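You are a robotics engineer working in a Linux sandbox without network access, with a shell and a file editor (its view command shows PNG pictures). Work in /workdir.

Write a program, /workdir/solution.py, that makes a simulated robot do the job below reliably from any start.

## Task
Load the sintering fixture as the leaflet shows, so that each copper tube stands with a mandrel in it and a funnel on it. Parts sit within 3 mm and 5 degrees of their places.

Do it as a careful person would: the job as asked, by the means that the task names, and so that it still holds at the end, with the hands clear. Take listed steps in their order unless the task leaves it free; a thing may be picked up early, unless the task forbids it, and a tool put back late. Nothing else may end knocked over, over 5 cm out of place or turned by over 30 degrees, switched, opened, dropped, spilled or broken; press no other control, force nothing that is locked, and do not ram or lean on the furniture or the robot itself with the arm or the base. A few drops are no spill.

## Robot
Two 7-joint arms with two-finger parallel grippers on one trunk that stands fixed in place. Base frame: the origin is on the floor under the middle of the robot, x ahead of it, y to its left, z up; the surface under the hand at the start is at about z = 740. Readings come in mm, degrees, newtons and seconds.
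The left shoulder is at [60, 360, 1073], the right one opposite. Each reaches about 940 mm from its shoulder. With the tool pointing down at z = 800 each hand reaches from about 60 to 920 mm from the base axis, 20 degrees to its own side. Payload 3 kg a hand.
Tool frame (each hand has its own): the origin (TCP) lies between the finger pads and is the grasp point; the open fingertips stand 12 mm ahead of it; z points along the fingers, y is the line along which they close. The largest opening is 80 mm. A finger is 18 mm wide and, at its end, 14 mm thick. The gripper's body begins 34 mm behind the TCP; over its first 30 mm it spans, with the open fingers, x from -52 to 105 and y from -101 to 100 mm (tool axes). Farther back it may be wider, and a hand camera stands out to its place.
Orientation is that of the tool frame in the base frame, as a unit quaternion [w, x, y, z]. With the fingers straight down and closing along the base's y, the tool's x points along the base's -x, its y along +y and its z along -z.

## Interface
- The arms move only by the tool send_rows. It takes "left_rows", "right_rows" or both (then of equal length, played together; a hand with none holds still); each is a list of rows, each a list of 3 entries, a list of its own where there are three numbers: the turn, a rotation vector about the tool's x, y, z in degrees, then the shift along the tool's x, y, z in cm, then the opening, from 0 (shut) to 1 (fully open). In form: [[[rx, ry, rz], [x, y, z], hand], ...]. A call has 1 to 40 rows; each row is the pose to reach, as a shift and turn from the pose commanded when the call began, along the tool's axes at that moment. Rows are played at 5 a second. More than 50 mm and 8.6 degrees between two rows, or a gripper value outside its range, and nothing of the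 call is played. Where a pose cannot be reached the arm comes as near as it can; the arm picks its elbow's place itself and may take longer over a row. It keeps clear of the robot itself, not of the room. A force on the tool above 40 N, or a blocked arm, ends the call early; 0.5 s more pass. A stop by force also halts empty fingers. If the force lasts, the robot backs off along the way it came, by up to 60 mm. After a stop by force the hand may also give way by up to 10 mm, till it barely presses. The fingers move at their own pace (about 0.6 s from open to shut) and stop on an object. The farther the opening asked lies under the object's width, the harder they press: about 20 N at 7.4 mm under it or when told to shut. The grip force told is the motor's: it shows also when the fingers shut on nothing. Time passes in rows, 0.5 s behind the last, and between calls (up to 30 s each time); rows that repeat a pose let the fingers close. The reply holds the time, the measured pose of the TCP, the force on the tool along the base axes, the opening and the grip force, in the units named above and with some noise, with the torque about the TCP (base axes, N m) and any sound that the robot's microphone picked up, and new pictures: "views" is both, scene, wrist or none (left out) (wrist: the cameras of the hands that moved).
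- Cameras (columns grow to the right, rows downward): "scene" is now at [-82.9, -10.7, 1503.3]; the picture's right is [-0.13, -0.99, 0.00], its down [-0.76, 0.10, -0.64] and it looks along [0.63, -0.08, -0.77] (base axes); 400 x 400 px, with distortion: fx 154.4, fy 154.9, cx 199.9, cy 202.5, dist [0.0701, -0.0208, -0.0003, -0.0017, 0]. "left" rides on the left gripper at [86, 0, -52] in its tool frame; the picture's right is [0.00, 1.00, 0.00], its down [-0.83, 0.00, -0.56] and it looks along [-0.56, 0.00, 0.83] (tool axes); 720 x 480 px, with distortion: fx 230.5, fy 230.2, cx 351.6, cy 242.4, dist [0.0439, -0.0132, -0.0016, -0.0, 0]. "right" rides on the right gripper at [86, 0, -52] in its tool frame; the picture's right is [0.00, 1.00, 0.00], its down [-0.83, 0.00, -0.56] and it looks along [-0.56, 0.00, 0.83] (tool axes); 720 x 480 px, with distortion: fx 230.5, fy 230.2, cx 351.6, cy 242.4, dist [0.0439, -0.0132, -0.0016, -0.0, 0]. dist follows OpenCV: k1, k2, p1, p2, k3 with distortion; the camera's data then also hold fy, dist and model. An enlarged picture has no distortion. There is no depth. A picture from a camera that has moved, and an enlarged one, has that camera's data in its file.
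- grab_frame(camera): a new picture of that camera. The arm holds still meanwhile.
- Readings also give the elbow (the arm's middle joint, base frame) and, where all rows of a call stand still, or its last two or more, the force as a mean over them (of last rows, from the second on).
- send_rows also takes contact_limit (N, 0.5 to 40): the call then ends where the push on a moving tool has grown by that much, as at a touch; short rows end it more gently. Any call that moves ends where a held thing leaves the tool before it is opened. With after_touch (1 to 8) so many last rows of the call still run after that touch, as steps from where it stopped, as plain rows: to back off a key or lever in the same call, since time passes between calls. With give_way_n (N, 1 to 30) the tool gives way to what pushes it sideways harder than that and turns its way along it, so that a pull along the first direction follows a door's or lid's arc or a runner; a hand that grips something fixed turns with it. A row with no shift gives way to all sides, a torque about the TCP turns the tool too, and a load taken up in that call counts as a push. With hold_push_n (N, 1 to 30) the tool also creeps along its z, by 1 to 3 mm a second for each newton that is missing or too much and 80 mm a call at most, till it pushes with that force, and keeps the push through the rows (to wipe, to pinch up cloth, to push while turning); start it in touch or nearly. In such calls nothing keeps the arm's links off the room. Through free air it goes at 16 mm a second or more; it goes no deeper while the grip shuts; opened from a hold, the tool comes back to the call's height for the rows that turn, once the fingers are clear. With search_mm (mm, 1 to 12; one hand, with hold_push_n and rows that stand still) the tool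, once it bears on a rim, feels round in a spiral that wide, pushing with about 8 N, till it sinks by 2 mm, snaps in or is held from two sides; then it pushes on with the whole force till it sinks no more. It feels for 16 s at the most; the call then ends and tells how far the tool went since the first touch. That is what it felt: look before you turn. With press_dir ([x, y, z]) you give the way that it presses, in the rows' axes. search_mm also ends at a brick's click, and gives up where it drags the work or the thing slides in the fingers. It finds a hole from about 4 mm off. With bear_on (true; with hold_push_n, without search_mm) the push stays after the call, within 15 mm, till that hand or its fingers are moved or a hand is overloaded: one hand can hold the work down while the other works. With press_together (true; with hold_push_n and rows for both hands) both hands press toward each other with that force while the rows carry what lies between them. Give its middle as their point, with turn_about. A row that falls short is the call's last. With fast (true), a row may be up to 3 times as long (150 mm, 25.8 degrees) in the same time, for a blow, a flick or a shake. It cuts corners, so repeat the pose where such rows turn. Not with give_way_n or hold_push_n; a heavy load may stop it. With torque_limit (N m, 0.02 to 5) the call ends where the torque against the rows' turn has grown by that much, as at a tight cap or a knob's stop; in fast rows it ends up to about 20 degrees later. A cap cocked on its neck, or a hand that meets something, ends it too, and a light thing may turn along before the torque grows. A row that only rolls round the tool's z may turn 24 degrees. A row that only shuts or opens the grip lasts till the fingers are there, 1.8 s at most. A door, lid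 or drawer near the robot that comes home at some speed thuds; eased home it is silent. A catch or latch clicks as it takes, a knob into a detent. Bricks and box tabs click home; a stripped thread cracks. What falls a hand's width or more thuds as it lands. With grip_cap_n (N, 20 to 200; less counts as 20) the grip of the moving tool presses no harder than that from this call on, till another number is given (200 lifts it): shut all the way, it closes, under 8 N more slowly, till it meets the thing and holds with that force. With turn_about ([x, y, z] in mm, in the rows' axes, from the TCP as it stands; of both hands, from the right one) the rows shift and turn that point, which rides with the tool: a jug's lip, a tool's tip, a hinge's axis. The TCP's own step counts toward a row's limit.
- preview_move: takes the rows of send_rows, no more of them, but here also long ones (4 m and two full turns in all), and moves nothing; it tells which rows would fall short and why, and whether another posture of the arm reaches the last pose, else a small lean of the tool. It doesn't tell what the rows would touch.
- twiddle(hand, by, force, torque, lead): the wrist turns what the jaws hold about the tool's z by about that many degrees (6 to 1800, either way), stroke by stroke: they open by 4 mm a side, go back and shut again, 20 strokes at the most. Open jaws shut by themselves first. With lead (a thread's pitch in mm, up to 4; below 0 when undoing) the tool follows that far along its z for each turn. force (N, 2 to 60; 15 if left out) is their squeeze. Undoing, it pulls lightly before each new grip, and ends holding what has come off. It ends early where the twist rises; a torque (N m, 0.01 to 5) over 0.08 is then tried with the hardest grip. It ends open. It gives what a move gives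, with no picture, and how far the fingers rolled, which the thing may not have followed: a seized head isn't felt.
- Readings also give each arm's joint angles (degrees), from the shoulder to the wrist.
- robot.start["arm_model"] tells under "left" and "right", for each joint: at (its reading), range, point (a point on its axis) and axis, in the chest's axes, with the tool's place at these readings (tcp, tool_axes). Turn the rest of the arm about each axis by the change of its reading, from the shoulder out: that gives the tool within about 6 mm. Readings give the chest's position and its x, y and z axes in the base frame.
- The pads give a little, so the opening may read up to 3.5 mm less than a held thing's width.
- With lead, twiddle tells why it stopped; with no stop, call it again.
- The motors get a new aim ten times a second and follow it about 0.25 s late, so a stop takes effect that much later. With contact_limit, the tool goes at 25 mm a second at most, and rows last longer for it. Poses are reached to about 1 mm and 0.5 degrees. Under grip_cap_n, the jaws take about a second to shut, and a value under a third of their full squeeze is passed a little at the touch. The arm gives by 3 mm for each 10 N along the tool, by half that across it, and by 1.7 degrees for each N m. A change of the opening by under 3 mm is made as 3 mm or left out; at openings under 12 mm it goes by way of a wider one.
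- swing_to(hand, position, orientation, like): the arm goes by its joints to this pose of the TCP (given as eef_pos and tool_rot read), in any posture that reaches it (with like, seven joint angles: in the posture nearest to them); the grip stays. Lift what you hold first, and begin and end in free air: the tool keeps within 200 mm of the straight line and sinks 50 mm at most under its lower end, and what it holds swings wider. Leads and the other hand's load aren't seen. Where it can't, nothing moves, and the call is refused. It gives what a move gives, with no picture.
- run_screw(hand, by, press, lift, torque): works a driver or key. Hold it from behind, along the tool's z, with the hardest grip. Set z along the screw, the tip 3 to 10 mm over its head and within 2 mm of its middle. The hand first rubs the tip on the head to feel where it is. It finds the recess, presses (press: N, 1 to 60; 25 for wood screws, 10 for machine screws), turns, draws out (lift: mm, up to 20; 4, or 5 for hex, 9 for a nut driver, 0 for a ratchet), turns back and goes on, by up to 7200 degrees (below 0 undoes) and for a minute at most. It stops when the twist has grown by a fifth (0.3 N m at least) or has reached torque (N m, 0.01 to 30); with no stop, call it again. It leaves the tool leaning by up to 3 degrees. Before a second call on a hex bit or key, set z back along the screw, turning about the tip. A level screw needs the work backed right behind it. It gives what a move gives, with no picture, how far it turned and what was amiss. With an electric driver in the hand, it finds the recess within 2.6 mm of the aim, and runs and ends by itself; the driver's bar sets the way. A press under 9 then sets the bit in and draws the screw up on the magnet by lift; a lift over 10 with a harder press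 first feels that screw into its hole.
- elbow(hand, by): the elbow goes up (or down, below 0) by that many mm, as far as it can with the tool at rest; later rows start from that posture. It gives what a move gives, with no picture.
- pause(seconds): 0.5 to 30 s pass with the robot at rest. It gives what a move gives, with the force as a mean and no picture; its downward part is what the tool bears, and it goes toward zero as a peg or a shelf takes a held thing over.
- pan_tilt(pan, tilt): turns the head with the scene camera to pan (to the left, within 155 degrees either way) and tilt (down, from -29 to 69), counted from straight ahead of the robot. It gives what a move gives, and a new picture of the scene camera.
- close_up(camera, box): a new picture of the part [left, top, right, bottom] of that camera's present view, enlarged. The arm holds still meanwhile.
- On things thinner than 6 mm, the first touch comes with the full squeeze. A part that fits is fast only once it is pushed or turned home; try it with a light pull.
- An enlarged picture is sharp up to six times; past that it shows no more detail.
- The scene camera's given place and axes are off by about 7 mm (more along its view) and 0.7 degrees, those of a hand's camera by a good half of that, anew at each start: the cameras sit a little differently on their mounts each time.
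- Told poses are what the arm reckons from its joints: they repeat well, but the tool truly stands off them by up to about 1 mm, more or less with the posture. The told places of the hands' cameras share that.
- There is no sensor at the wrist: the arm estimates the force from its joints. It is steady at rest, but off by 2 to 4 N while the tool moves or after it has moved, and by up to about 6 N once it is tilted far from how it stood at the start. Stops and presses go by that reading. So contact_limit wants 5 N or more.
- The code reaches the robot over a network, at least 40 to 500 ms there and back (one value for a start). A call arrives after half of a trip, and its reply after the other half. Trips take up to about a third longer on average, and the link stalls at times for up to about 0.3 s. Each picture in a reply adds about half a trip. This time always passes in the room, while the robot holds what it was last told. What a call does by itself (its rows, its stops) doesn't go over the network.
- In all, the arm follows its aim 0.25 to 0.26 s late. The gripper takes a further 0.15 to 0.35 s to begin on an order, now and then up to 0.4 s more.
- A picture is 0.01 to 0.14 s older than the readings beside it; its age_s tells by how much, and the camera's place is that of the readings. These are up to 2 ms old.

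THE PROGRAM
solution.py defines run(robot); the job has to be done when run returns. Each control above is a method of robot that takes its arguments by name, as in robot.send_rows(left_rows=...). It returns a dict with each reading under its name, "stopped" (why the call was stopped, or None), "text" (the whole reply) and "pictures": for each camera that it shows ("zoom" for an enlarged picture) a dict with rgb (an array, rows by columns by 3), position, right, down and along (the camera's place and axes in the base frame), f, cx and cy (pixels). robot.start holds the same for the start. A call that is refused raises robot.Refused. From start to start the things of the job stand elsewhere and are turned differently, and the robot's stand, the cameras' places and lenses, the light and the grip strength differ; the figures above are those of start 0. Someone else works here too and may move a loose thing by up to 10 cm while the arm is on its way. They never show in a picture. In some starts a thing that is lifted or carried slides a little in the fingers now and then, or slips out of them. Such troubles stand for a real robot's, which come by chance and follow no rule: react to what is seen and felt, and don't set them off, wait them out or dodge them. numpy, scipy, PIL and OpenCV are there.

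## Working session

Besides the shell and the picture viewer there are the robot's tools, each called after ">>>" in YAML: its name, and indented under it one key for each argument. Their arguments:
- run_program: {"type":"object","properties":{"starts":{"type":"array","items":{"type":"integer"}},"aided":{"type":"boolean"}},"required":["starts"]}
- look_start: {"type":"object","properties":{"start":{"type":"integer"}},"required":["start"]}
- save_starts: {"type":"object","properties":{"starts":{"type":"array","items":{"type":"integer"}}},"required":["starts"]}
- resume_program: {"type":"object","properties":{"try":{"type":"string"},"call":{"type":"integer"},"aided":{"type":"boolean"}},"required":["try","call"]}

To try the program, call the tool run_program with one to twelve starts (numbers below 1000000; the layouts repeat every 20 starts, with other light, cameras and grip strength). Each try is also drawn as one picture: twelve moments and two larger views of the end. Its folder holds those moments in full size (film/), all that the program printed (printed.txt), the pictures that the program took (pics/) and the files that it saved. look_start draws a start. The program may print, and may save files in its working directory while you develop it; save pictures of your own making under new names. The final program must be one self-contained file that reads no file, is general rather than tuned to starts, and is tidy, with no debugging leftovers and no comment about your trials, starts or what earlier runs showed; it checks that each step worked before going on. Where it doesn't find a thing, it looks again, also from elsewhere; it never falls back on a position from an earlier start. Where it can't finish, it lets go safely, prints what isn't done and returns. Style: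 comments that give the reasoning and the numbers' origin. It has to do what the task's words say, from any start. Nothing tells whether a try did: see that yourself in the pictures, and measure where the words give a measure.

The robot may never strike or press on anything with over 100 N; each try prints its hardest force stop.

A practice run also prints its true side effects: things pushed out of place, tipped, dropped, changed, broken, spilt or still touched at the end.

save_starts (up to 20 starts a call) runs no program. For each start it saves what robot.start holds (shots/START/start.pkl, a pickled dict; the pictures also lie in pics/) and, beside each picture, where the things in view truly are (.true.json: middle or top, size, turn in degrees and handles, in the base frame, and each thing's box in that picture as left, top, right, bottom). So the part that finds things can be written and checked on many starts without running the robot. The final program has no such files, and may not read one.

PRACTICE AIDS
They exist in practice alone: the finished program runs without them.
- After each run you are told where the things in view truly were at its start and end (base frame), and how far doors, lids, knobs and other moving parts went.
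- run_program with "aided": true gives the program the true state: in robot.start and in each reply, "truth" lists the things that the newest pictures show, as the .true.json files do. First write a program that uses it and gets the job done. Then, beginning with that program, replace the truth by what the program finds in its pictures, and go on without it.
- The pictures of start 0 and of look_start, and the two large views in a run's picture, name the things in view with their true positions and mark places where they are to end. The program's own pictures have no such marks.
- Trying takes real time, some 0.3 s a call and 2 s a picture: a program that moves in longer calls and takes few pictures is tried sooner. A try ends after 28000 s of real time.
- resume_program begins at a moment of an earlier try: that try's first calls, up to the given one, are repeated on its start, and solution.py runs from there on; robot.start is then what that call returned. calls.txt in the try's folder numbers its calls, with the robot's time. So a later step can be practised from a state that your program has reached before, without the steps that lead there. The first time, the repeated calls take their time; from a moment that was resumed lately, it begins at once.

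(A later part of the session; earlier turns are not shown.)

```bash
cd /workdir && sed -n 1,420p src/f_job.py
```

```text
# ------------------------------------------------------------------ the job

class Slipped(Exception):
    """The part has left the fingers."""


class Bench:
    """What is known of the table, and how to learn it from views."""

    # From the clamped base to just short of the table's near edge, of its ends, and of the
    # cartons at its back.
    FRONT, SIDES, BACK = 260, 615, 235

    def __init__(self):
        self.base, self.leaflet = Thing(BASE), Thing(LEAFLET)
        self.stands = {kind: Thing(kind.stand) for kind in (TUBES, MANDRELS, POSTS)}
        self.parts = []      # those that rest at known places
        self.lost_at = None  # where something has just gone missing
        self.doubted = []    # places where a closer look found nothing

    def things(self, *without):
        return [t for t in (self.base, self.leaflet, *self.stands.values(), *self.parts) if t.pose and t not in without]

    def others(self, *without):
        return Group([(t.shape, t.pose) for t in self.things(*without)])

    def clouds(self, *without):
        """Surface points of each known thing."""
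        clamps = [self.base.pose.out(CLAMP.skin + [x, 0, 0]) for x in (-128, 128)]
        return [t.skin for t in self.things(*without)] + clamps

    def cloud(self, *without):
        """All of them together. The cartons count as a wall."""
        wall = grid([self.base.pose.p[0] + self.BACK], spaced(-700, 700, 15), TABLE + spaced(0, 120, 15))
        return np.vstack([*self.clouds(*without), wall])

    def vacant(self, point, *without):
        """Whether a point is over the table and in no known thing."""
        dx, dy, _ = point - self.base.pose.p
        on_table = -self.FRONT < dx < self.BACK and abs(dy) < self.SIDES
        return on_table and not self.others(*without).hides(point + 3 * UP, point[None])[0]

    def loose(self, kind):
        return [p for p in self.parts if p.kind is kind and p.seat is None]

    def waiting(self, kind):
        return [p for p in self.loose(kind) if p.hole]

    def seated(self):
        return [p for p in self.parts if p.seat is not None]

    def empty_seats(self, kind):
        return [x for x in kind.xs if not any(p.kind is kind and p.seat == x for p in self.parts)]

    def missing(self, kind):
        return len(self.empty_seats(kind)) - len(self.loose(kind))

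    def seat_pose(self, kind, x, base=None):
        return (base or self.base.pose) @ Pose((x, 0, kind.rest))

    def fixture(self):
        return Group([(BASE, Pose())] + [(p.shape, Pose((p.seat, 0, p.kind.rest))) for p in self.seated()])

    def filled_stand(self, kind):
        return Group([(kind.stand, Pose())] + [(p.shape, p.hole) for p in self.waiting(kind)])

    def place_stand(self, kind, pose):
        self.stands[kind].pose = pose
        for part in self.waiting(kind):
            if pose:
                part.pose = pose @ part.hole
            else:
                self.forget(part)

    def forget(self, part):
        self.parts.remove(part)
        self.lost_at = middle(part.shape, part.pose)

    def doubt(self, part):
        self.forget(part)
        self.doubted.append(self.lost_at)

    def free_spots(self, part, step):
        """Empty places on the table before the base; first the roomiest that is handy for both arms."""
        cloud = self.cloud(part)[::3, :2]
        shifts = grid(np.arange(45 - self.FRONT, -90, step), np.arange(-440, 440, step), [0])
        spots = [self.base.pose.moved(shift) for shift in shifts if self.base.pose.p[0] + shift[0] > 400]
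        outline = grid([-1, -0.5, 0, 0.5, 1], [0], [0]) * (100 if part.kind is BARS else part.shape.height / 3)
        spaces = [np.linalg.norm(spot.out(outline)[:, None, :2] - cloud, axis=-1).min() for spot in spots]
        handy = [520, 0.4 * part.pose.p[1], TABLE]
        merits = [min(space, 115) - 0.08 * length(spot.p - handy) for spot, space in zip(spots, spaces)]
        return [spots[k] for k in np.argsort(merits)[::-1] if spaces[k] >= min(70, max(spaces))]

    # The limits below lie between the supports of true fits, 0.4 to 0.9 by how near the
    # view is, and the 0.1 to 0.25 that an outline gets from clutter by chance.

    def find_stand(self, kind, plan):
        """Finds a kind's stand and which of its holes are filled. Two stands look alike, so
        it has to hold what is expected, but for one part that may have fallen."""
        stand, best = self.stands[kind], 0.45
        members = stand, *self.waiting(kind)
        among, expected = self.others(*members), self.missing(kind) + len(self.waiting(kind))
        guesses = [g for g in plan.rectangles(kind.stand.size, steel, 8) if self.vacant(g.p + 15 * UP, *members)]
        for guess in guesses[:5] + [stand.pose] * bool(stand.pose):
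            views = best_views(plan.views, guess)
            found = fit_resting(views, kind.stand, guess, 8, 8, 5, among)
            around = Group(among.members + [(kind.stand, found.pose)])
            signs = np.array([kind.stands_at(views, found.pose @ hole, around) for hole in kind.holes])
            filled = list(itertools.compress(kind.holes, signs > 0.3))
            log("  stand?", kind.name, found.pose.p, found.support, signs * 100)  #DEV
            if found.support > 0.3 and len(filled) >= expected - 1 and found.support + signs.mean() > best:
                best, stand.pose = found.support + signs.mean(), found.pose
                self.parts = [p for p in self.parts if p not in self.waiting(kind)]
                self.parts += [Part(kind, found.pose @ hole, hole) for hole in filled]
        log("stand", kind.name, best, stand.pose and stand.pose.p, len(self.waiting(kind)))  #DEV

    def find_loose(self, kind, plan, fallen):
        """Finds parts that are in no stand: in a seat, if one has fallen, or on the table."""
        for x in self.empty_seats(kind) if fallen else []:
            seat = self.seat_pose(kind, x)
            if self.missing(kind) > 0 and kind.stands_at(best_views(plan.views, seat), seat, self.others()) > 0.45:
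                self.parts.append(Part(kind, seat, seat=x))
        if self.missing(kind) <= 0:
            return
        options, among = [], self.others()
        if fallen:  # a pale rod shows faintly, so all that is known is left out of the search
            x, y, _ = self.base.pose.p
            plan = Plan(plan.views, (x - self.FRONT, y - self.SIDES), (x + self.BACK, y + self.SIDES), self.clouds())
        for guess in [g for g in kind.guesses(plan, fallen) if self.vacant(middle(kind.shape, g))]:
            views = best_views(plan.views, guess)
            found = fit_resting(views, kind.shape, guess, 10, 8, 5 if kind is not FUNNELS else 25, among)
            doubts = sum(length(place - middle(kind.shape, found.pose)) < 25 for place in self.doubted)
            options.append((kind.evidence(views, found, among) - 0.15 * doubts, found.pose))
            log("  loose?", kind.name, middle(kind.shape, found.pose), found.pose.tilt, course(kind.shape, found.pose), found.support, options[-1][0], tag=(views[0], found))  #DEV
        for evidence, pose in sorted(options, key=lambda option: -option[0]):
            sure = evidence > (0.45 if kind.colour is colourless else 0.25)
            if sure and self.missing(kind) > 0 and self.vacant(middle(kind.shape, pose)):
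                self.parts.append(Part(kind, pose))
                log("found", kind.name, middle(kind.shape, pose), pose.tilt, evidence)  #DEV

    def find(self, views, fallen):
        """Looks in wide views for whatever isn't known."""
        plan = Plan(views)
        if not self.leaflet.pose:
            found = find_leaflet(views, self.base.pose)
            log("leaflet", found.pose.p, found.pose.yaw, found.support)  #DEV
            self.leaflet.pose = found.pose if found.support > 0.4 else None
        for kind in (TUBES, MANDRELS, POSTS, BARS, FUNNELS):
            if kind.stand and self.missing(kind) > 0:
                self.find_stand(kind, plan)
            if self.missing(kind) > 0:
                self.find_loose(kind, plan, fallen)

    def complete(self):
        return bool(self.leaflet.pose) and all(self.missing(kind) <= 0 for kind in KIT)

    def unchanged(self, view):
        """Forgets the loose things that a wide view shows to be gone; tells if there are none."""

        def gone(shape, pose, *members):
            found = fit([view], shape, pose, (0,) * 6, (2, 2, 0.5, 0, 0, 1), among=self.others(*members))
            if found.seen > 0.6 and view.scale(pose.p) > 0.6: log("  still?", pose.p, found.seen, view.scale(pose.p), found.support)  #DEV
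            return found.seen > 0.6 and view.scale(pose.p) > 0.6 and found.support < 0.25

        for kind, stand in self.stands.items():
            if self.waiting(kind) and gone(self.filled_stand(kind), stand.pose, stand, *self.waiting(kind)):
                self.place_stand(kind, None)
        for part in self.loose(BARS) + self.loose(FUNNELS):
            if gone(part.shape, part.pose, part):
                self.forget(part)
        return self.lost_at is None


class Job(Bench):
    TOUCH = 7.0   # over the 2 to 4 N by which a moving arm misjudges its force
    HIGH = 930.0  # here the fingertips pass 35 mm over the mandrels, the tallest parts

    def __init__(self, robot):
        super().__init__()
        self.arms = [Arm(robot, "left"), Arm(robot, "right")]
        self.busy = None  # the arm that is over the table; the other is parked

    # ---- moving

    def park(self, arm):
        """The fingers open wide, out of the camera's sight."""
        if arm.stance is not arm.rest:
            with contextlib.suppress(FellShort):
                arm.go(arm.stance.level(max(arm.stance.p[2], 1040)), arm.ready)
            arm.opening = 80
            arm.swing(arm.rest)

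    def use(self, arm):
        self.busy = arm
        self.park(self.other(arm))
        if arm.stance is arm.rest:
            arm.swing(arm.ready)

    def other(self, arm):
        return self.arms[arm is self.arms[0]]

    def room(self, arm, stances, cloud):
        """The least clearance of the hand and its load along a path; little if it is hard to reach."""
        least = np.inf
        for start, end in zip(stances, stances[1:]):
            angle = abs(end.heading - start.heading) + abs(end.pitch - start.pitch)
            for share in spaced(0, 1, 1 / (1 + length(end.p - start.p) / 20 + angle / 10)):
                stance = start.towards(end, share)
                close, ease = near(cloud, stance.p, 260), max(5, 80 - 50 * arm.strain(stance))
                least = min(least, clearance(stance, max(arm.gap, arm.opening), close), ease)
                if arm.part:
                    skin, load = arm.part.shape.skin, stance @ arm.part.grip
                    box = np.array([[skin.min(0), skin.max(0)]])
                    for sag in (0, 15):  # a load can slide down in the fingers unnoticed
                        least = min(least, distance(box, load.into(close + sag * UP)))
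        return least

    def travel(self, arm, goal, again=True):
        """Up, across and down; no higher than leaves 20 mm all round."""
        if arm.wound or not again:
            arm.swing(arm.ready)
        start, cloud, paths = arm.stance, self.cloud(), []
        lowest = max(start.p[2], goal.p[2])
        for z, detour in grid(np.arange(lowest, max(lowest + 1, 1110), 12), [0, 130]):
            path = [start.level(z), start.towards(goal, 0.5).level(z).moved([-detour, 0, 0]), goal.level(z)]
            if not detour or z > lowest + 70:
                paths.append((self.room(arm, path, cloud[cloud[:, 2] > z - 220]), path))
                if paths[-1][0] > 20:
                    break
        path = max(paths, key=lambda option: option[0])[1]
        try:
            if not self.move(arm, *path, goal, pace=35 if arm.part else 45):
                raise GiveUp("something unseen is in the hand's way")
        except FellShort:
            if not again:
                raise
            self.travel(arm, goal, again=False)

    def move(self, arm, *stances, **how):
        arrived = arm.go(*stances, **how)
        if arm.part and not arm.holds():
            raise Slipped
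        return arrived

    def look_over(self, point, height, swing, box=None):
        """A view down on a place, or from as near it as a hand can come."""
        cloud, options = near(self.cloud(), point, 600), []
        for arm, back, up in itertools.product(self.arms, (0, 60, 120, 200, 300), (0, 60)):
            reach = unit((point - arm.shoulder) * [1, 1, 0])
            stance = Stance([*(point - back * reach)[:2], height + up], bearing(reach) + swing)
            cost = effort(arm, stance, 80, cloud, 0) + (back + up) / 100 + (arm is not self.busy)
            options.append((cost, arm, stance))
        cost, arm, stance = min(options, key=lambda option: option[0])
        if cost < np.inf:
            self.use(arm)
            self.travel(arm, stance)
        return self.busy.look(box, most=3)

    # ---- finding things

    def find_base(self):
        """Finds the base in a wide view of each hand, and calibrates both cameras on it."""
        for x, y, z in ((470, 230, 1090), (400, 190, 1110), (500, 280, 1060)):
            for arm in self.arms:
                arm.go(arm.stance.level(max(z, arm.stance.p[2])), Stance([x, y * arm.side - 25, z], 0))
            views = [arm.look() for arm in self.arms]
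            for view in views:
                view.arm.table_tone = table_tone(view)
            guesses = [pose for view in views for pose in Plan([view]).rectangles(BASE.size, black, 5)]
            fits = [[fit_resting([view], BASE, pose, 15, 15, 4) for view in views] for pose in guesses]
            found = max(max(fits, key=lambda pair: sum(f.support for f in pair)), key=lambda f: f.support)
            log("base", found.pose.p, found.support, sorted(round(sum(f.support for f in p), 2) for p in fits)[::-1][:5])  #DEV
            if found.support < 0.5:
                continue
            poses = [self.calibrate(arm, found.pose, views) for arm in self.arms]
            if all(poses):
                # Each arm is off by a mm or so in its own way; both are brought to one base.
                centre = np.mean([pose.p for pose in poses], axis=0)
                yaw = 90 + np.mean([wrap(pose.yaw - 90, 180) for pose in poses])
                self.base.pose = upright([*centre[:2], TABLE], yaw)
                for arm, pose in zip(self.arms, poses):
                    arm.bias = self.base.pose.p - pose.p
                    arm.shift_world(arm.bias)
                    log("cal", arm.name, (MOUNT.inverse() @ arm.mount).p, arm.bias, self.base.pose.p, self.base.pose.yaw)  #DEV
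                return views
        raise GiveUp("the fixture's base wasn't found")

    def calibrate(self, arm, base, wide):
        """Views the base under six turns of the tool, from above all parts and well short
        of the leaflet. Some wide views are added to `wide` on the way."""
        corners = base.out(grid([-130, 130], [-45, 45], [0, 30]))
        self.use(arm)
        reach = (base.p - arm.shoulder) * [1, 1, 0]
        point = base.p - unit(reach) * max(100, length(reach) - 640)
        views = []
        for yaw, pitch, z in ((15, 0, 1070), (0, 20, 960), (55, 0, 960), (0, -22, 960), (-75, 0, 960), (-20, 0, 1030)):
            arm.go(Stance([*point[:2], z], bearing(reach) + yaw * arm.side, pitch))
            views.append(arm.look(corners))
            if yaw not in (0, 15):
                wide.append(arm.look())
        arm.go(Stance([480, 330 * arm.side - 25, 1090], 0))
        wide.append(arm.look())
        return calibrate(arm, views, base)

    def survey(self, fallen=True):
        """Searches for what is missing: close round the place where it was lost, then more
        widely, then over the whole table from above the leaflet's height."""
        rounds = [(grid([470, 700], [-380, -20, 340], [TABLE]), 1060),
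                  (grid([420, 620], [-450, -200, 120, 350], [TABLE]), 1060)]
        if self.lost_at is not None:
            short = self.lost_at - [70, 0, 0]  # the camera looks ahead of the hand
            rounds = [(short + 70 * circle(3), self.HIGH), (short + 190 * circle(4), self.HIGH + 60)] + rounds
        self.lost_at = None
        for places, height in rounds:
            if not self.complete():
                places = sorted(places, key=lambda place: place[1])
                self.find([self.look_over(place, height, 25 * (k % 3 - 1)) for k, place in enumerate(places)], fallen)

    # ---- picking

    def sight(self, arm, part, wide):
        """Measures a part from just above it; forgets its place if it isn't there. Of a part
        that lies, the near view may miss an end, so a wide view from higher up counts too."""
        kind = part.kind
        if part.hole:
            members = self.stands[kind], *self.waiting(kind)
            view = arm.look(np.vstack([thing.skin for thing in members]))
            found = fit_resting([view], self.filled_stand(kind), members[0].pose, 12, 12, 5, self.others(*members))
            log("  stand", found.pose.p - members[0].pose.p, found.support, tag=(view, found))  #DEV
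            self.place_stand(kind, found.pose if found.support > 0.4 else None)
            if part in self.parts:  # in its hole it may lean a little
                among, spread = self.others(part), (0.4, 0.4, 0.3, 1, 1, 0)
                found = fit([view], part.shape, part.pose, (0, 0, 0, 1.5, 1.5, 0), spread, among=among)
                log("  sight", found.pose.out(kind.hold * UP) - part.pose.out(kind.hold * UP), kind.evidence([view], found, self.others(part)), tag=(view, found))  #DEV
                part.pose = found.pose
                if kind.evidence([view], found, among) < 0.3:
                    self.forget(part)
        else:
            views, among = [arm.look(part.skin, most=2.5)] + [wide] * lies(part.pose), self.others(part)
            found = fit_resting(views, part.shape, part.pose, 15, 15, 6, among)
            if kind in (POSTS, TUBES, FUNNELS):  # which end is which shows best from near
                other = fit_resting(views, part.shape, part.shape.end_for_end(part.pose), 15, 15, 6, among)
                found = other if other.merit > found.merit + 0.015 else found
            log("  sight", found.pose.p - part.pose.p, found.pose.tilt, found.support, kind.evidence(views, found, among), tag=(views[0], Fit(found.pose, found.traces[:1])))  #DEV
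            if kind.evidence(views, found, among) > 0.4:
                part.pose = found.pose
            else:
                self.doubt(part)
        return part in self.parts

    def steady(self, arm, part):
        """Measures the part between the open fingers. From here only its width tells how
        far off a rod in its hole is, and badly; that is kept from the look from above."""
        view, among = arm.look(part.skin), self.others(part)
        if part.hole:
            found = fit([view], part.shape, part.pose, (0, 3, 1.5, 0, 0, 0), (0.3, 2, 1, 1, 0, 0),
                        upright(part.pose.p, arm.stance.heading), among)
        else:
            found = fit_resting([view], part.shape, part.pose, 4, 4, 2, among)
        log("  steady", found.pose.p - part.pose.p, found.pose.tilt, found.support, tag=(view, found))  #DEV
        if found.support > 0.35:
            part.pose = found.pose
        return found.support > 0.35

    def pick(self, way):
        """Takes hold of the part and draws it up; tells whether it has it."""
        arm, part, planned = way.arm, way.part, way.part.pose

        def stance():
            """The planned stance, carried along with what the looks have found since."""
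            pointing = course(part.shape, planned)
            swing = 0 if pointing is None else wrap(course(part.shape, part.pose) - pointing)
            held_at = [pose.out(part.kind.hold * UP) for pose in (planned, part.pose)]
            shift = held_at[1] + turn([0, 0, swing]) @ (way.stance.p - held_at[0]) - way.stance.p
            shift[2] *= way.stance.p[2] > TABLE + 20  # down there the table sets the height
            return Stance(way.stance.p + shift, way.stance.heading + swing, way.stance.pitch)

        log("pick", part.kind.name, arm.name, way.cost, way.stance.p, way.stance.heading, way.stance.pitch, way.opening)  #DEV
        self.use(arm)
        arm.opening = way.opening
        above = part.skin[:, 2].max() + 45
        self.travel(arm, way.stance.level(max(above, self.HIGH)))
        wide = arm.look()
        if not self.unchanged(wide):
            return False
        arm.go(way.stance.level(above))
        if not self.sight(arm, part, wide) or stance().apart(way.stance) > 8:
            return False  # not where the plan had it: plan again
        arm.go(stance().level(above - 25))
        if any(arm.go(stance(), pace=4, touch=self.TOUCH) for _ in range(2)) and self.steady(arm, part):
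            if length(stance().p - arm.tool.p) > 1.5:
                arm.go(stance(), pace=2.5, touch=self.TOUCH)
            off = inject_grip(arm, part)  #DEV
            arm.grip(0)
            arm.part, part.grip = part, squared(arm.tool.inverse() @ part.pose)
            part.grip = off(part.grip)  #DEV
            log("  grip", arm.gap, part.grip.p, arm.force)  #DEV
            if -3.6 < arm.gap - way.width < 2:  # the pads give, so the gap reads up to 3.5 mm less
                self.parts.remove(part)
                self.move(arm, arm.stance.moved(45 * UP), pace=12)  # slowly out of the 24 mm deep hole
                return True
        arm.failed.append(way.stance)
        self.release(arm, way.opening, above)
        return False

    def release(self, arm, opening, height):
        arm.part = None
        arm.grip(opening)
        with contextlib.suppress(FellShort):  # the next travel gets the arm out of that
            arm.go(arm.stance.level(max(height, arm.stance.p[2])), pace=20)

    # ---- placing

    def sight_base(self, own, side, among):
        """The base's pose as the working arm sees it from here, or None; and the other
        hand's view, shifted by the mm or two that it needs to agree."""
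        seen = fit(own, self.fixture(), self.base.pose, (0,) * 6, (1, 1, 0.3, 0, 0, 0.15), among=among)
        afar = fit([side], self.fixture(), seen.pose, (0, 5, 5, 0, 0, 0), (0.5, 3, 3, 0, 0, 0),
                   side.camera @ Pose(R=turn([0, -90, 0])), among)
```

```bash
cd /workdir && sed -n 420,660p src/f_job.py
```

```text
                   side.camera @ Pose(R=turn([0, -90, 0])), among)
        log("  seat", seen.pose.p - self.base.pose.p, seen.support, afar.pose.p - seen.pose.p, afar.support, tag=(own[-1], seen))  #DEV
        if afar.support > 0.3:
            side = side.as_from(side.told.moved(seen.pose.p - afar.pose.p))
        return seen.pose if seen.support > 0.3 else None, side

    def sight_seat(self, views, kind, x, base, among):
        """A mandrel or a funnel has to meet the top of its tube, which has a mm of play."""
        seat = self.seat_pose(kind, x, base)
        if kind in (MANDRELS, FUNNELS):
            tube = self.seat_pose(TUBES, x, base)
            others = self.others(*(p for p in self.seated() if p.kind is TUBES and p.seat == x))
            others.members += among.members
            found = fit(views, TUBE, tube, (0,) * 6, (0.2, 0.2, 0.2, 0.5, 0.5, 0), among=others)
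            lean = found.pose.out(TUBE.height * UP) - tube.out(TUBE.height * UP)
            log("  tube top", lean, found.support, tag=(views[1], found))  #DEV
            if found.support > 0.4:
                seat = seat.moved(0.7 * lean * [1, 1, 0])
        return seat

    def lower(self, arm, stance, drop):
        """Lowers the load till it touches, and tells how far short of the stance that was.
        The arm stops a quarter of a second late, so it creeps. A stop anywhere but on the
        rim, `drop` above, may be a chamfer or the arm's own error: then it goes on once more."""
        self.move(arm, stance.moved((drop + 36) * UP), stance.moved((drop + 7) * UP))
        short = np.inf
        for _ in range(3):
            self.move(arm, stance.moved(-7 * UP), pace=2.5, touch=self.TOUCH)
            before, short = short, arm.tool.p[2] - stance.p[2]
            log("  down", short, arm.tool.p - stance.p, arm.force)  #DEV
            if short < 2.5 or abs(short - drop) < 2 or before - short < 1.5:
                break
        return short

    def put(self, arm, goal, x, swing):
        """Brings the load to rest in its seat at `x`, or else on the table; tells whether
        it is there. `swing` is how far it may have turned in the fingers."""
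        part, kind = arm.part, arm.part.kind
        drop = 0 if x is None else kind.entry - kind.rest
        cost, stance = best_placing(arm, part, part.grip, goal, self.cloud(), arm.stance.heading)
        log(" put", x, cost, stance.heading, stance.pitch)  #DEV
        if cost == np.inf:
            return False
        # Two looks, both higher than a load can slide. The bar hides the fixture from the
        # camera, so that is looked at from beside it.
        hover, own = stance.moved([-65 if kind is BARS and drop else 0, 0, drop]), []
        for height in (61, 36):
            self.travel(arm, hover.moved(height * UP))
            load = (arm.tool @ part.grip).out(part.shape.skin)
            box = np.vstack([load, load - 25 * UP, goal.out(grid([-55, 55], [-35, 35], [drop]))])
            own.append(arm.look(box))
        side = self.other(arm).look(box)
        hand = (Hand(arm.gap), own[-1].tool)
        carried = Group([hand] + [(part.shape, view.tool @ part.grip) for view in own])
        base, side = self.sight_base(own, side, carried)
        grip, found = fit_held(own, side, part.shape, part.grip, swing, Group([hand]))
        if found.support > 0.4 and (base or x is None):
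            part.grip = grip
            if x is not None:
                goal = self.sight_seat([*own, side], kind, x, base, carried)
            stance = placing_stance(part, grip, goal, stance.heading)
            # Under 8 mm short it is well into its hole, and slides the rest by itself.
            if -5 < self.lower(arm, stance, drop) < 8:
                return True
            self.move(arm, stance.at(arm.stance.p).level(stance.p[2] + drop + 30), pace=8)
        arm.failed.append(stance)
        return False

    def check(self, part):
        """Looks whether a part sits in its seat, if in doubt from more sides. One that is
        stuck too high counts as loose again; one that isn't there as lost."""
        views, among = [], self.others(part)
        for swing in (None, -35, 35):
            views.append(self.busy.look(part.skin, most=3) if swing is None
                         else self.look_over(part.pose.p - [50, 0, 0], self.HIGH, swing, part.skin))
            found = fit(views, part.shape, part.pose, (2, 2, 12, 0, 0, 0), (1, 1, 6, 0.8, 0.8, 0.5), among=among)
            there = part.kind.evidence(views, found, among) > 0.4
            log("  check", found.pose.p - part.pose.p, found.pose.tilt, found.support, part.kind.evidence(views, found, among), tag=(views[-1], found))  #DEV
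            off = length(middle(part.shape, found.pose) - middle(part.shape, part.pose))
            if there and off < 3 and found.pose.tilt < 5:  # the task's own limits
                return
        part.seat = None
        if there:
            part.pose = found.pose
        else:
            self.forget(part)

    # ---- the steps

    def carry(self, way, goal, x=None):
        """One go at bringing a part to its seat at `x`, or to a place on the table. If it
        won't go in, it is put back where it came from, to be gripped afresh."""
        arm, part, kind = way.arm, way.part, way.part.kind
        try:
            if not self.pick(way):
                return
            inject_drop(self, arm, part, goal)  #DEV
            if any(self.put(arm, goal, x, swing) for swing in (8, 20, 35, 35)):
                part = Part(kind, goal, seat=x)
            else:
                back = placing_stance(part, part.grip, part.pose, way.stance.heading)
                self.travel(arm, back.moved(55 * UP))
                self.lower(arm, back, 25)
        except Slipped:
            place = (arm.tool @ part.grip).p
            log("SLIPPED", arm.tool.p, arm.tool.p - way.stance.p, arm.gap, [l for l in arm.said.split("\n") if "sound" in l or "heard" in l or "thud" in l])  #DEV
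            if x is None or length((place - goal.p)[:2]) > 5:
                self.release(arm, kind.opening, self.HIGH)
                self.lost_at = place
                return
            part = Part(kind, goal, seat=x)
        self.parts.append(part)
        self.release(arm, kind.opening, part.skin[:, 2].max() + 40)
        if part.seat is not None:
            self.check(part)

    def shifting(self, part):
        """The cheapest (way, goal) that brings a part to a free spot, standing if it can stand
        there. Else it is laid where, and pointing so, that a hand can then stand it up."""
        kind, cloud, fallen = part.kind, self.cloud(part), part.pose.tilt > 20
        spots = self.free_spots(part, 55 if fallen else 20)
        options = [(best_way(self.arms, part, spot, cloud), spot) for spot in spots[:8 if fallen else 1]]
        best = min(options, key=lambda option: option[0])
        if not fallen or (best[0].part and kind is FUNNELS):
            return best
        laid = [Part(kind, part.shape.lying(spot.p, pointing)) for spot in spots for pointing in range(0, 360, 45)]
        ends = spots[:4] if kind is FUNNELS else [self.seat_pose(kind, x) for x in self.empty_seats(kind)]
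        options = [(np.inf, Way(), None)]
        for arm in self.arms:
            ways = [next(grips(arm, there, -42)) for there in laid]
            ways.sort(key=lambda w: effort(arm, w.stance, w.opening, near(cloud, w.stance.p, 330), kind.rise))
            for there in (way.part for way in ways[:5]):
                way = best_way(self.arms, part, there.pose, cloud)
                then = min(20, *(best_way([arm], there, end, cloud).cost for end in ends))  # at worst it is laid anew
                options.append((way.cost + then, way, there.pose))
        return min(options, key=lambda option: option[0])[1:]

    def shift(self, part, limit=np.inf):
        """Moves a part that is hard to get at, if that costs less than the limit."""
        way, goal = self.shifting(part)
        log("shift", part.kind.name, way.cost, limit, goal and goal.p, goal and goal.tilt)  #DEV
        if way.cost < limit:
            self.carry(way, goal)
        return way.cost < limit

    def clear_the_way(self, kind):
        """The bar or a funnel may stand so near the base that the hand couldn't get at it
        once the fixture has grown. Such a part is moved first."""
        seat = self.seat_pose(kind, 0)
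        grown = [self.seat_pose(k, x).out(k.shape.skin) for k in KIT[:KIT.index(kind)] for x in k.xs]
        for _ in range(len(kind.xs) + 3):
            if self.lost_at is not None:
                self.survey()
            close = [part for part in self.loose(kind) if length(part.pose.p - self.base.pose.p) < 230]
            later = [best_way(self.arms, p, seat, np.vstack([self.cloud(p), *grown])).cost for p in close]
            if not any(cost > 3 and self.shift(part, cost - 1) for part, cost in zip(close, later)):
                return

    def install(self, kind):
        """Fills the seats of one kind, the most awkward seat first, each with the handiest
        part, or with the part that is stuck in it. A fallen part needs a leaning hand and so
        the most room: it comes before the others, and gets the easiest seat."""
        for _ in range(len(kind.xs) + 12):
            if not self.empty_seats(kind):
                return
            if self.lost_at is not None or not self.loose(kind):
                self.survey()
            if self.empty_seats(kind) and not self.loose(kind):
                raise GiveUp(f"no further {kind.name} is to be found in reach")
            fallen, ways = [p for p in self.loose(kind) if p.pose.tilt > 20], []
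            for x in self.empty_seats(kind):
                seat = self.seat_pose(kind, x)
                stuck = [p for p in self.loose(kind) if length((p.pose.p - seat.p)[:2]) < 8]
                way = min(best_way(self.arms, p, seat, self.cloud(p)) for p in stuck or fallen or self.loose(kind))
                ways += [(way, seat, x)] * bool(way.part)
            if ways:
                self.carry(*(min if fallen else max)(ways, key=lambda option: option[0]))
            elif not any(self.shift(p) for p in fallen or self.loose(kind) if not p.hole):
                # What no hand can get at may have been misread, so it is searched for afresh.
                for part in fallen or self.loose(kind):
                    self.doubt(part)
        if self.empty_seats(kind):
            raise GiveUp(f"a {kind.name} won't go into its place")

    def inspect(self):
        """A last look at the funnels. They ride on everything else, so they would show it
        if anything had been knocked since it was checked."""
        funnels = [part for part in self.seated() if part.kind is FUNNELS]
        self.busy.opening = 80
        box = np.vstack([part.skin for part in funnels])
        view = self.look_over(self.base.pose.p - [110, 0, 0], self.HIGH + 20, 0, box)
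        for part in funnels:
            log("  last", FUNNELS.stands_at([view], part.pose, self.others(part)))  #DEV
            if FUNNELS.stands_at([view], part.pose, self.others(part)) < 0.4:
                self.check(part)

    def work(self):
        self.find(self.find_base(), fallen=False)
        self.survey(fallen=False)
        if not all(thing.pose for thing in (self.leaflet, *self.stands.values())):
            raise GiveUp("the leaflet or a stand wasn't found, so the hands can't go down safely")
        for kind in (BARS, FUNNELS):
            self.clear_the_way(kind)
        for kind in KIT:
            self.install(kind)
        self.inspect()
        self.install(FUNNELS)

    def withdraw(self, arm):
        """Sets down what the hand still holds, on whatever is under it, and parks it."""
        if arm.part:
            with contextlib.suppress(FellShort):
                arm.go(arm.stance.level(TABLE + 15), pace=4, touch=self.TOUCH)
            self.release(arm, arm.part.kind.opening, self.HIGH)
        self.park(arm)


def run(robot):
    job = Job(robot)
    try:
        job.work()
        print("The fixture is loaded.")
    except (GiveUp, robot.Refused) as reason:
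        undone = [f"{len(job.empty_seats(kind))} x {kind.name}" for kind in KIT if job.empty_seats(kind)]
        print(f"Not finished: {reason}. Not put in: {', '.join(undone) or 'nothing'}.")
    for arm in job.arms:
        try:
            job.withdraw(arm)
        except (GiveUp, robot.Refused) as reason:
            print(f"The {arm.name} arm isn't parked: {reason}.")
```

```bash
cd /workdir && cat src/a_geometry.py
```

```text
"""Load the sintering fixture as its leaflet shows.

Order of the leaflet: two ceramic posts into the base's outer holes, the guide bar
onto the posts, three tubes through the bar, a mandrel into each tube, a funnel onto
each tube.

Everything is found by laying the outline of a known shape on the edges in the hand
cameras' pictures. The clamped base is the target that calibrates those cameras. Each
part is measured where it stands, again in the fingers, and once more in its seat.

Lengths are mm, angles degrees, forces N. A shape's frame has its origin in the middle
of its underside, z up and x along its length.
"""
import contextlib
import copy
import itertools

import cv2
import numpy as np
from scipy.optimize import least_squares
from scipy.spatial.transform import Rotation

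TABLE = 740.0
UP = np.array([0.0, 0.0, 1.0])


# ------------------------------------------------------------------ geometry

def turn(vector):
    return Rotation.from_rotvec(vector, degrees=True).as_matrix()


def turn_of(matrix):
    return Rotation.from_matrix(matrix).as_rotvec(degrees=True)


def unit(v):
    return v / np.maximum(np.linalg.norm(v, axis=-1, keepdims=True), 1e-9)


def length(v):
    return float(np.linalg.norm(v))


def wrap(angle, period=360.0):
    return (angle + period / 2) % period - period / 2


def bearing(v):
    return float(np.degrees(np.arctan2(v[1], v[0])))


def grid(*axes):
    return np.stack(np.meshgrid(*axes, indexing="ij"), -1).reshape(-1, len(axes))


def spaced(low, high, step):
    return np.linspace(low, high, int(np.ceil(abs(high - low) / step)) + 1)


def circle(count):
    angles = np.linspace(0, 2 * np.pi, count, endpoint=False)
    return np.c_[np.cos(angles), np.sin(angles), 0 * angles]


class Pose:
    """A frame: origin p, and axes as the columns of R."""

    def __init__(self, p=(0, 0, 0), R=np.eye(3)):
        self.p, self.R = np.array(p, float), np.array(R, float)

    def __matmul__(self, other):
        return Pose(self.out(other.p), self.R @ other.R)

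    def out(self, points):
        return np.asarray(points, float) @ self.R.T + self.p

    def into(self, points):
        return (np.asarray(points, float) - self.p) @ self.R

    def inverse(self):
        return Pose(-self.p @ self.R, self.R.T)

    def moved(self, shift):
        return Pose(self.p + shift, self.R)

    def nudged(self, by, about):
        """Shifted by by[:3] and turned by by[3:], both in the frame `about`."""
        return about @ Pose(by[:3], turn(by[3:])) @ about.inverse() @ self

    def apart(self, other):
        """The distance from another pose, a degree counting as a mm."""
        return length(self.p - other.p) + length(turn_of(self.R.T @ other.R))

    @property
    def yaw(self):
        return bearing(self.R[:, 0])

    @property
    def tilt(self):
        return float(np.degrees(np.arccos(np.clip(self.R[2, 2], -1, 1))))


def upright(p, yaw=0.0):
    return Pose(p, turn([0, 0, yaw]))


def pierced(box, eye, points):
    """Which points have the box (low corner, high corner) between them and the eye."""
    rays = points - eye
    cuts = (box[:, None] - eye) / np.where(abs(rays) < 1e-9, 1e-9, rays)
    enter, leave = cuts.min(0).max(1), cuts.max(0).min(1)
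    return (enter < leave) & (enter < 1) & (leave > 0)


# ------------------------------------------------------------------ shapes
# In a shape's own frame, outline(eye) gives the edges seen from `eye` as points, their
# tangents and their weights, and hides(eye, points) tells which points it covers.
# `skin` is a cloud of surface points for clearance checks.

class Block:
    """A box with a row of chamfered holes, given as (x, radius)."""

    CHAMFER = 1.7

    def __init__(self, size, holes=()):
        self.size, self.holes = np.array(size, float), holes
        a, b, self.height = self.size / [2, 2, 1]
        self.box = np.array([(-a, -b, 0), (a, b, self.height)])
        cloud = grid(spaced(-a, a, 7), spaced(-b, b, 7), spaced(0, self.height, 8))
        self.skin = cloud[(abs(cloud[:, 0]) == a) | (abs(cloud[:, 1]) == b) | (cloud[:, 2] == self.height)]

    def outline(self, eye):
        half, points, tangents = self.size / 2, [], []
        for across, sign in itertools.product((0, 1), (-1, 1)):
            along = np.eye(3)[1 - across]
            run = spaced(2 - half[1 - across], half[1 - across] - 2, 3 if across else 2)
            foot = run[:, None] * along + sign * half[across] * np.eye(3)[across]
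            # A side that is seen clearly adds its lower edge, thinly: shadow blurs it.
            edges = [foot + self.height * UP]
            if sign * eye[across] - half[across] > 0.15 * eye[2]:
                edges.append(foot[::3])
            points += edges
            tangents += [np.tile(along, (len(edge), 1)) for edge in edges]
        # Either rim of a chamfer can be the bolder one, by the light, so both are drawn.
        for x, radius in self.holes:
            out = circle(16)
            foot = radius * out + [x, 0, self.height - self.CHAMFER]
            facing = ((eye - foot) * (UP - out)).sum(1) > 0
            points += [foot + self.CHAMFER * (out + UP), foot[facing]]
            tangents += [np.cross(UP, out), np.cross(UP, out[facing])]
        points = np.vstack(points)
        return points, np.vstack(tangents), np.ones(len(points))

    def hides(self, eye, points):
        return pierced(self.box + [[0.6], [-0.6]], eye, points)


class Turned:
    """A solid of revolution; the profile (z, radius) runs up its outside."""

    def __init__(self, profile, bore=0.0, mouth=0.0):
        """`bore` and `mouth` are the radii of the openings in its underside and its top."""
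        self.outside = np.array(profile, float)
        self.height, self.radius = self.outside[-1, 0], self.outside[:, 1].max()
        self.thickest = self.outside[self.outside[:, 1] == self.radius, 0]  # where that stretch begins and ends
        underside = [(1, bore), (0, bore)] if bore else [(0, 0)]
        top = [(self.height, mouth), (self.height - 1, mouth)] if mouth else [(self.height, 0)]
        self.profile = np.vstack([underside, self.outside, top])
        self.skin = np.vstack([self.radius_at(z) * circle(int(self.radius) + 5) + z * UP
                               for z in spaced(0, self.height, 5)])

    def radius_at(self, z):
        return np.interp(z, *self.outside.T, left=0, right=0)

    def contains(self, points):
        return np.hypot(points[..., 0], points[..., 1]) < self.radius_at(points[..., 2]) - 0.25

    def outline(self, eye):
        """Only its ends and steps tell how far the part is along its axis, so the edges
        near them weigh five times as much as the middle of a long flank."""
        far, towards = max(np.hypot(eye[0], eye[1]), 1e-6), np.arctan2(eye[1], eye[0])
        steps = np.diff(self.profile, axis=0)
        normals = unit(np.c_[-steps[:, 1], steps[:, 0]])
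        rows = []
        # Flanks: the two lines on each cone along which the sight grazes it.
        for (z0, r0), (dz, dr) in zip(self.profile, steps):
            cosine = (r0 + dr / dz * (eye[2] - z0)) / far if dz > 2 else 1
            if abs(cosine) < 1:
                up = spaced(0.7, dz - 0.7, 2)[:, None]
                weights = 0.4 + 1.6 * np.exp(-(np.minimum(up, dz - up) / 10) ** 2)
                for angle in towards + np.arccos(cosine) * np.array([-1, 1]):
                    out = np.array([np.cos(angle), np.sin(angle), 0])
                    run = dr / dz * out + UP
                    rows.append(np.hstack([r0 * out + z0 * UP + up * run, 0 * up + unit(run), weights]))
        # Rims: where a face in sight meets one out of sight, or makes a sharp corner.
        # A rim seen edge-on would count twice on one line, so its weight is halved; from
        # over 200 mm away it is only a few pixels across, and counts ever less.
        for k in range(1, len(steps)):
            z, r = self.profile[k]
            out = circle(int(24 + 2 * r))
            facing = [n[0] * (eye[2] - z) + n[1] * (out @ eye - r) > 0 for n in normals[k - 1:k + 1]]
            sharp = normals[k - 1] @ normals[k] < 0.6
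            keep = (facing[0] != facing[1]) | (sharp & facing[0] & facing[1])
            weight = min(2, 0.8 + r / 4) * (min(1, 0.5 + abs(eye[2] - z) / far) if keep.all() else 1)
            weight *= min(1, 200 / length(eye - z * UP)) ** 2
            rows.append(np.c_[r * out + z * UP, np.cross(UP, out), np.full(len(out), weight)][keep])
        rows = np.vstack(rows)
        sight = rows[:, None, :3] + unit(eye - rows[:, :3])[:, None] * np.arange(1.5, 70, 1.5)[:, None]
        rows = rows[~self.contains(sight).any(1)]
        return rows[:, :3], rows[:, 3:6], rows[:, 6]

    def hides(self, eye, points):
        """Each line of sight is tried where it passes nearest to the axis."""
        rays = unit(eye - points) + 1e-9
        nearest = -(points * rays)[:, :2].sum(1) / (rays[:, :2] ** 2).sum(1)
        ends = np.sort(([0.1, self.height - 0.1] - points[:, 2:]) / rays[:, 2:], axis=1)
        along = np.maximum(np.clip(nearest, *ends.T)[:, None] + [-8, -3, 0, 3, 8], 0)
        return self.contains(points[:, None] + rays[:, None] * along[..., None]).any(1)

    def lying(self, point, pointing):
        """Its pose at rest on its side, the middle over the point and the top pointing
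        that way. It tilts to where its middle comes lowest."""
        z, r = self.outside.T
        tilts = np.radians(np.arange(-12, 12.5, 0.5))
        heights = (np.outer(np.cos(tilts), r) - np.outer(np.sin(tilts), z - self.height / 2)).max(1)
        R = turn([0, 0, pointing]) @ turn([0, 90 - np.degrees(tilts[heights.argmin()]), 0])
        return Pose(point + heights.min() * UP - R[:, 2] * self.height / 2, R)

    def end_for_end(self, pose):
        """Its pose at rest in the same place, the other way round."""
        if lies(pose):
            return pose.nudged(np.array([0, 0, 0, 0, 0, 180]), upright(middle(self, pose)))
        return pose @ Pose(self.height * UP, turn([180, 0, 0]))


class Group:
    """Shapes that stand together, each as (shape, pose)."""

    def __init__(self, members):
        self.members = members

    def outline(self, eye):
        rows = []
        for k, (shape, pose) in enumerate(self.members):
            points, tangents, weights = shape.outline(pose.into(eye))
            row = np.c_[pose.out(points), tangents @ pose.R.T, weights]
            rows.append(row[~Group(self.members[:k] + self.members[k + 1:]).hides(eye, row[:, :3])])
        rows = np.vstack(rows)
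        return rows[:, :3], rows[:, 3:6], rows[:, 6]

    def hides(self, eye, points):
        hidden = np.zeros(len(points), bool)
        for shape, pose in self.members:
            hidden |= shape.hides(pose.into(eye), pose.into(points))
        return hidden


class Leaflet:
    """An A3 sheet that stands on its long edge and leans back along y by 28 degrees."""

    WIDTH, SLOPE = 420, 298
    PLANE = Pose(R=turn([90 - 28, 0, 0]))

    def __init__(self):
        # The skin is a little larger and 3 mm nearer, for the error in finding it.
        self.skin = self.points(grid(spaced(-220, 220, 10), spaced(0, self.SLOPE + 10, 10))) - [0, 3, 0]

    def points(self, uv):
        return uv @ self.PLANE.R[:, :2].T

    def outline(self, eye):
        sides = grid([-self.WIDTH / 2, self.WIDTH / 2], spaced(5, self.SLOPE - 5, 5))
        top = grid(spaced(5 - self.WIDTH / 2, self.WIDTH / 2 - 5, 5), [self.SLOPE])
        tangents = np.vstack([0 * sides + [0, 1], 0 * top + [1, 0]])
        return self.points(np.vstack([sides, top])), self.points(tangents), np.ones(len(tangents))

    def hides(self, eye, points):
        box = np.array([(-self.WIDTH / 2, 0, -2), (self.WIDTH / 2, self.SLOPE, -1)])
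        return pierced(box, self.PLANE.into(eye), self.PLANE.into(points))


def middle(shape, pose):
    return pose.out(shape.height / 2 * UP)


def lies(pose):
    return 20 < pose.tilt < 160


def course(shape, pose):
    """Which way a thing points on the table; None for a round one that stands."""
    if isinstance(shape, Turned):
        return bearing(pose.R[:, 2]) if lies(pose) else None
    return pose.yaw


# Sizes of the kit, measured from enlarged side and top views of each piece.
POST_X, TUBE_X = (-95.0, 95.0), (-48.0, 0.0, 48.0)
BASE = Block((236, 70, 28), [(x, 5.15) for x in POST_X] + [(x, 6.2) for x in TUBE_X])
BAR = Block((220, 36, 12), [(x, 4.6) for x in POST_X] + [(x, 6.7) for x in TUBE_X])
CLAMP = Block((26, 22, 40))
SHORT_STAND, LONG_STAND = Block((88, 56, 30)), Block((132, 56, 30))
POST = Turned([(0, 4), (1, 5), (18, 5), (18, 9), (63, 9), (63, 4), (77, 4), (81, 2)])
TUBE = Turned([(0, 4.2), (8, 6), (110, 6)], mouth=4.8)
MANDREL = Turned([(0, 1.9), (4, 3.5), (131, 3.5), (135, 1.9)])
FUNNEL = Turned([(0, 12), (34, 12), (40.5, 17), (50, 17)], bore=7, mouth=14.5)
LEAFLET = Leaflet()
ALONE = Group([])
```

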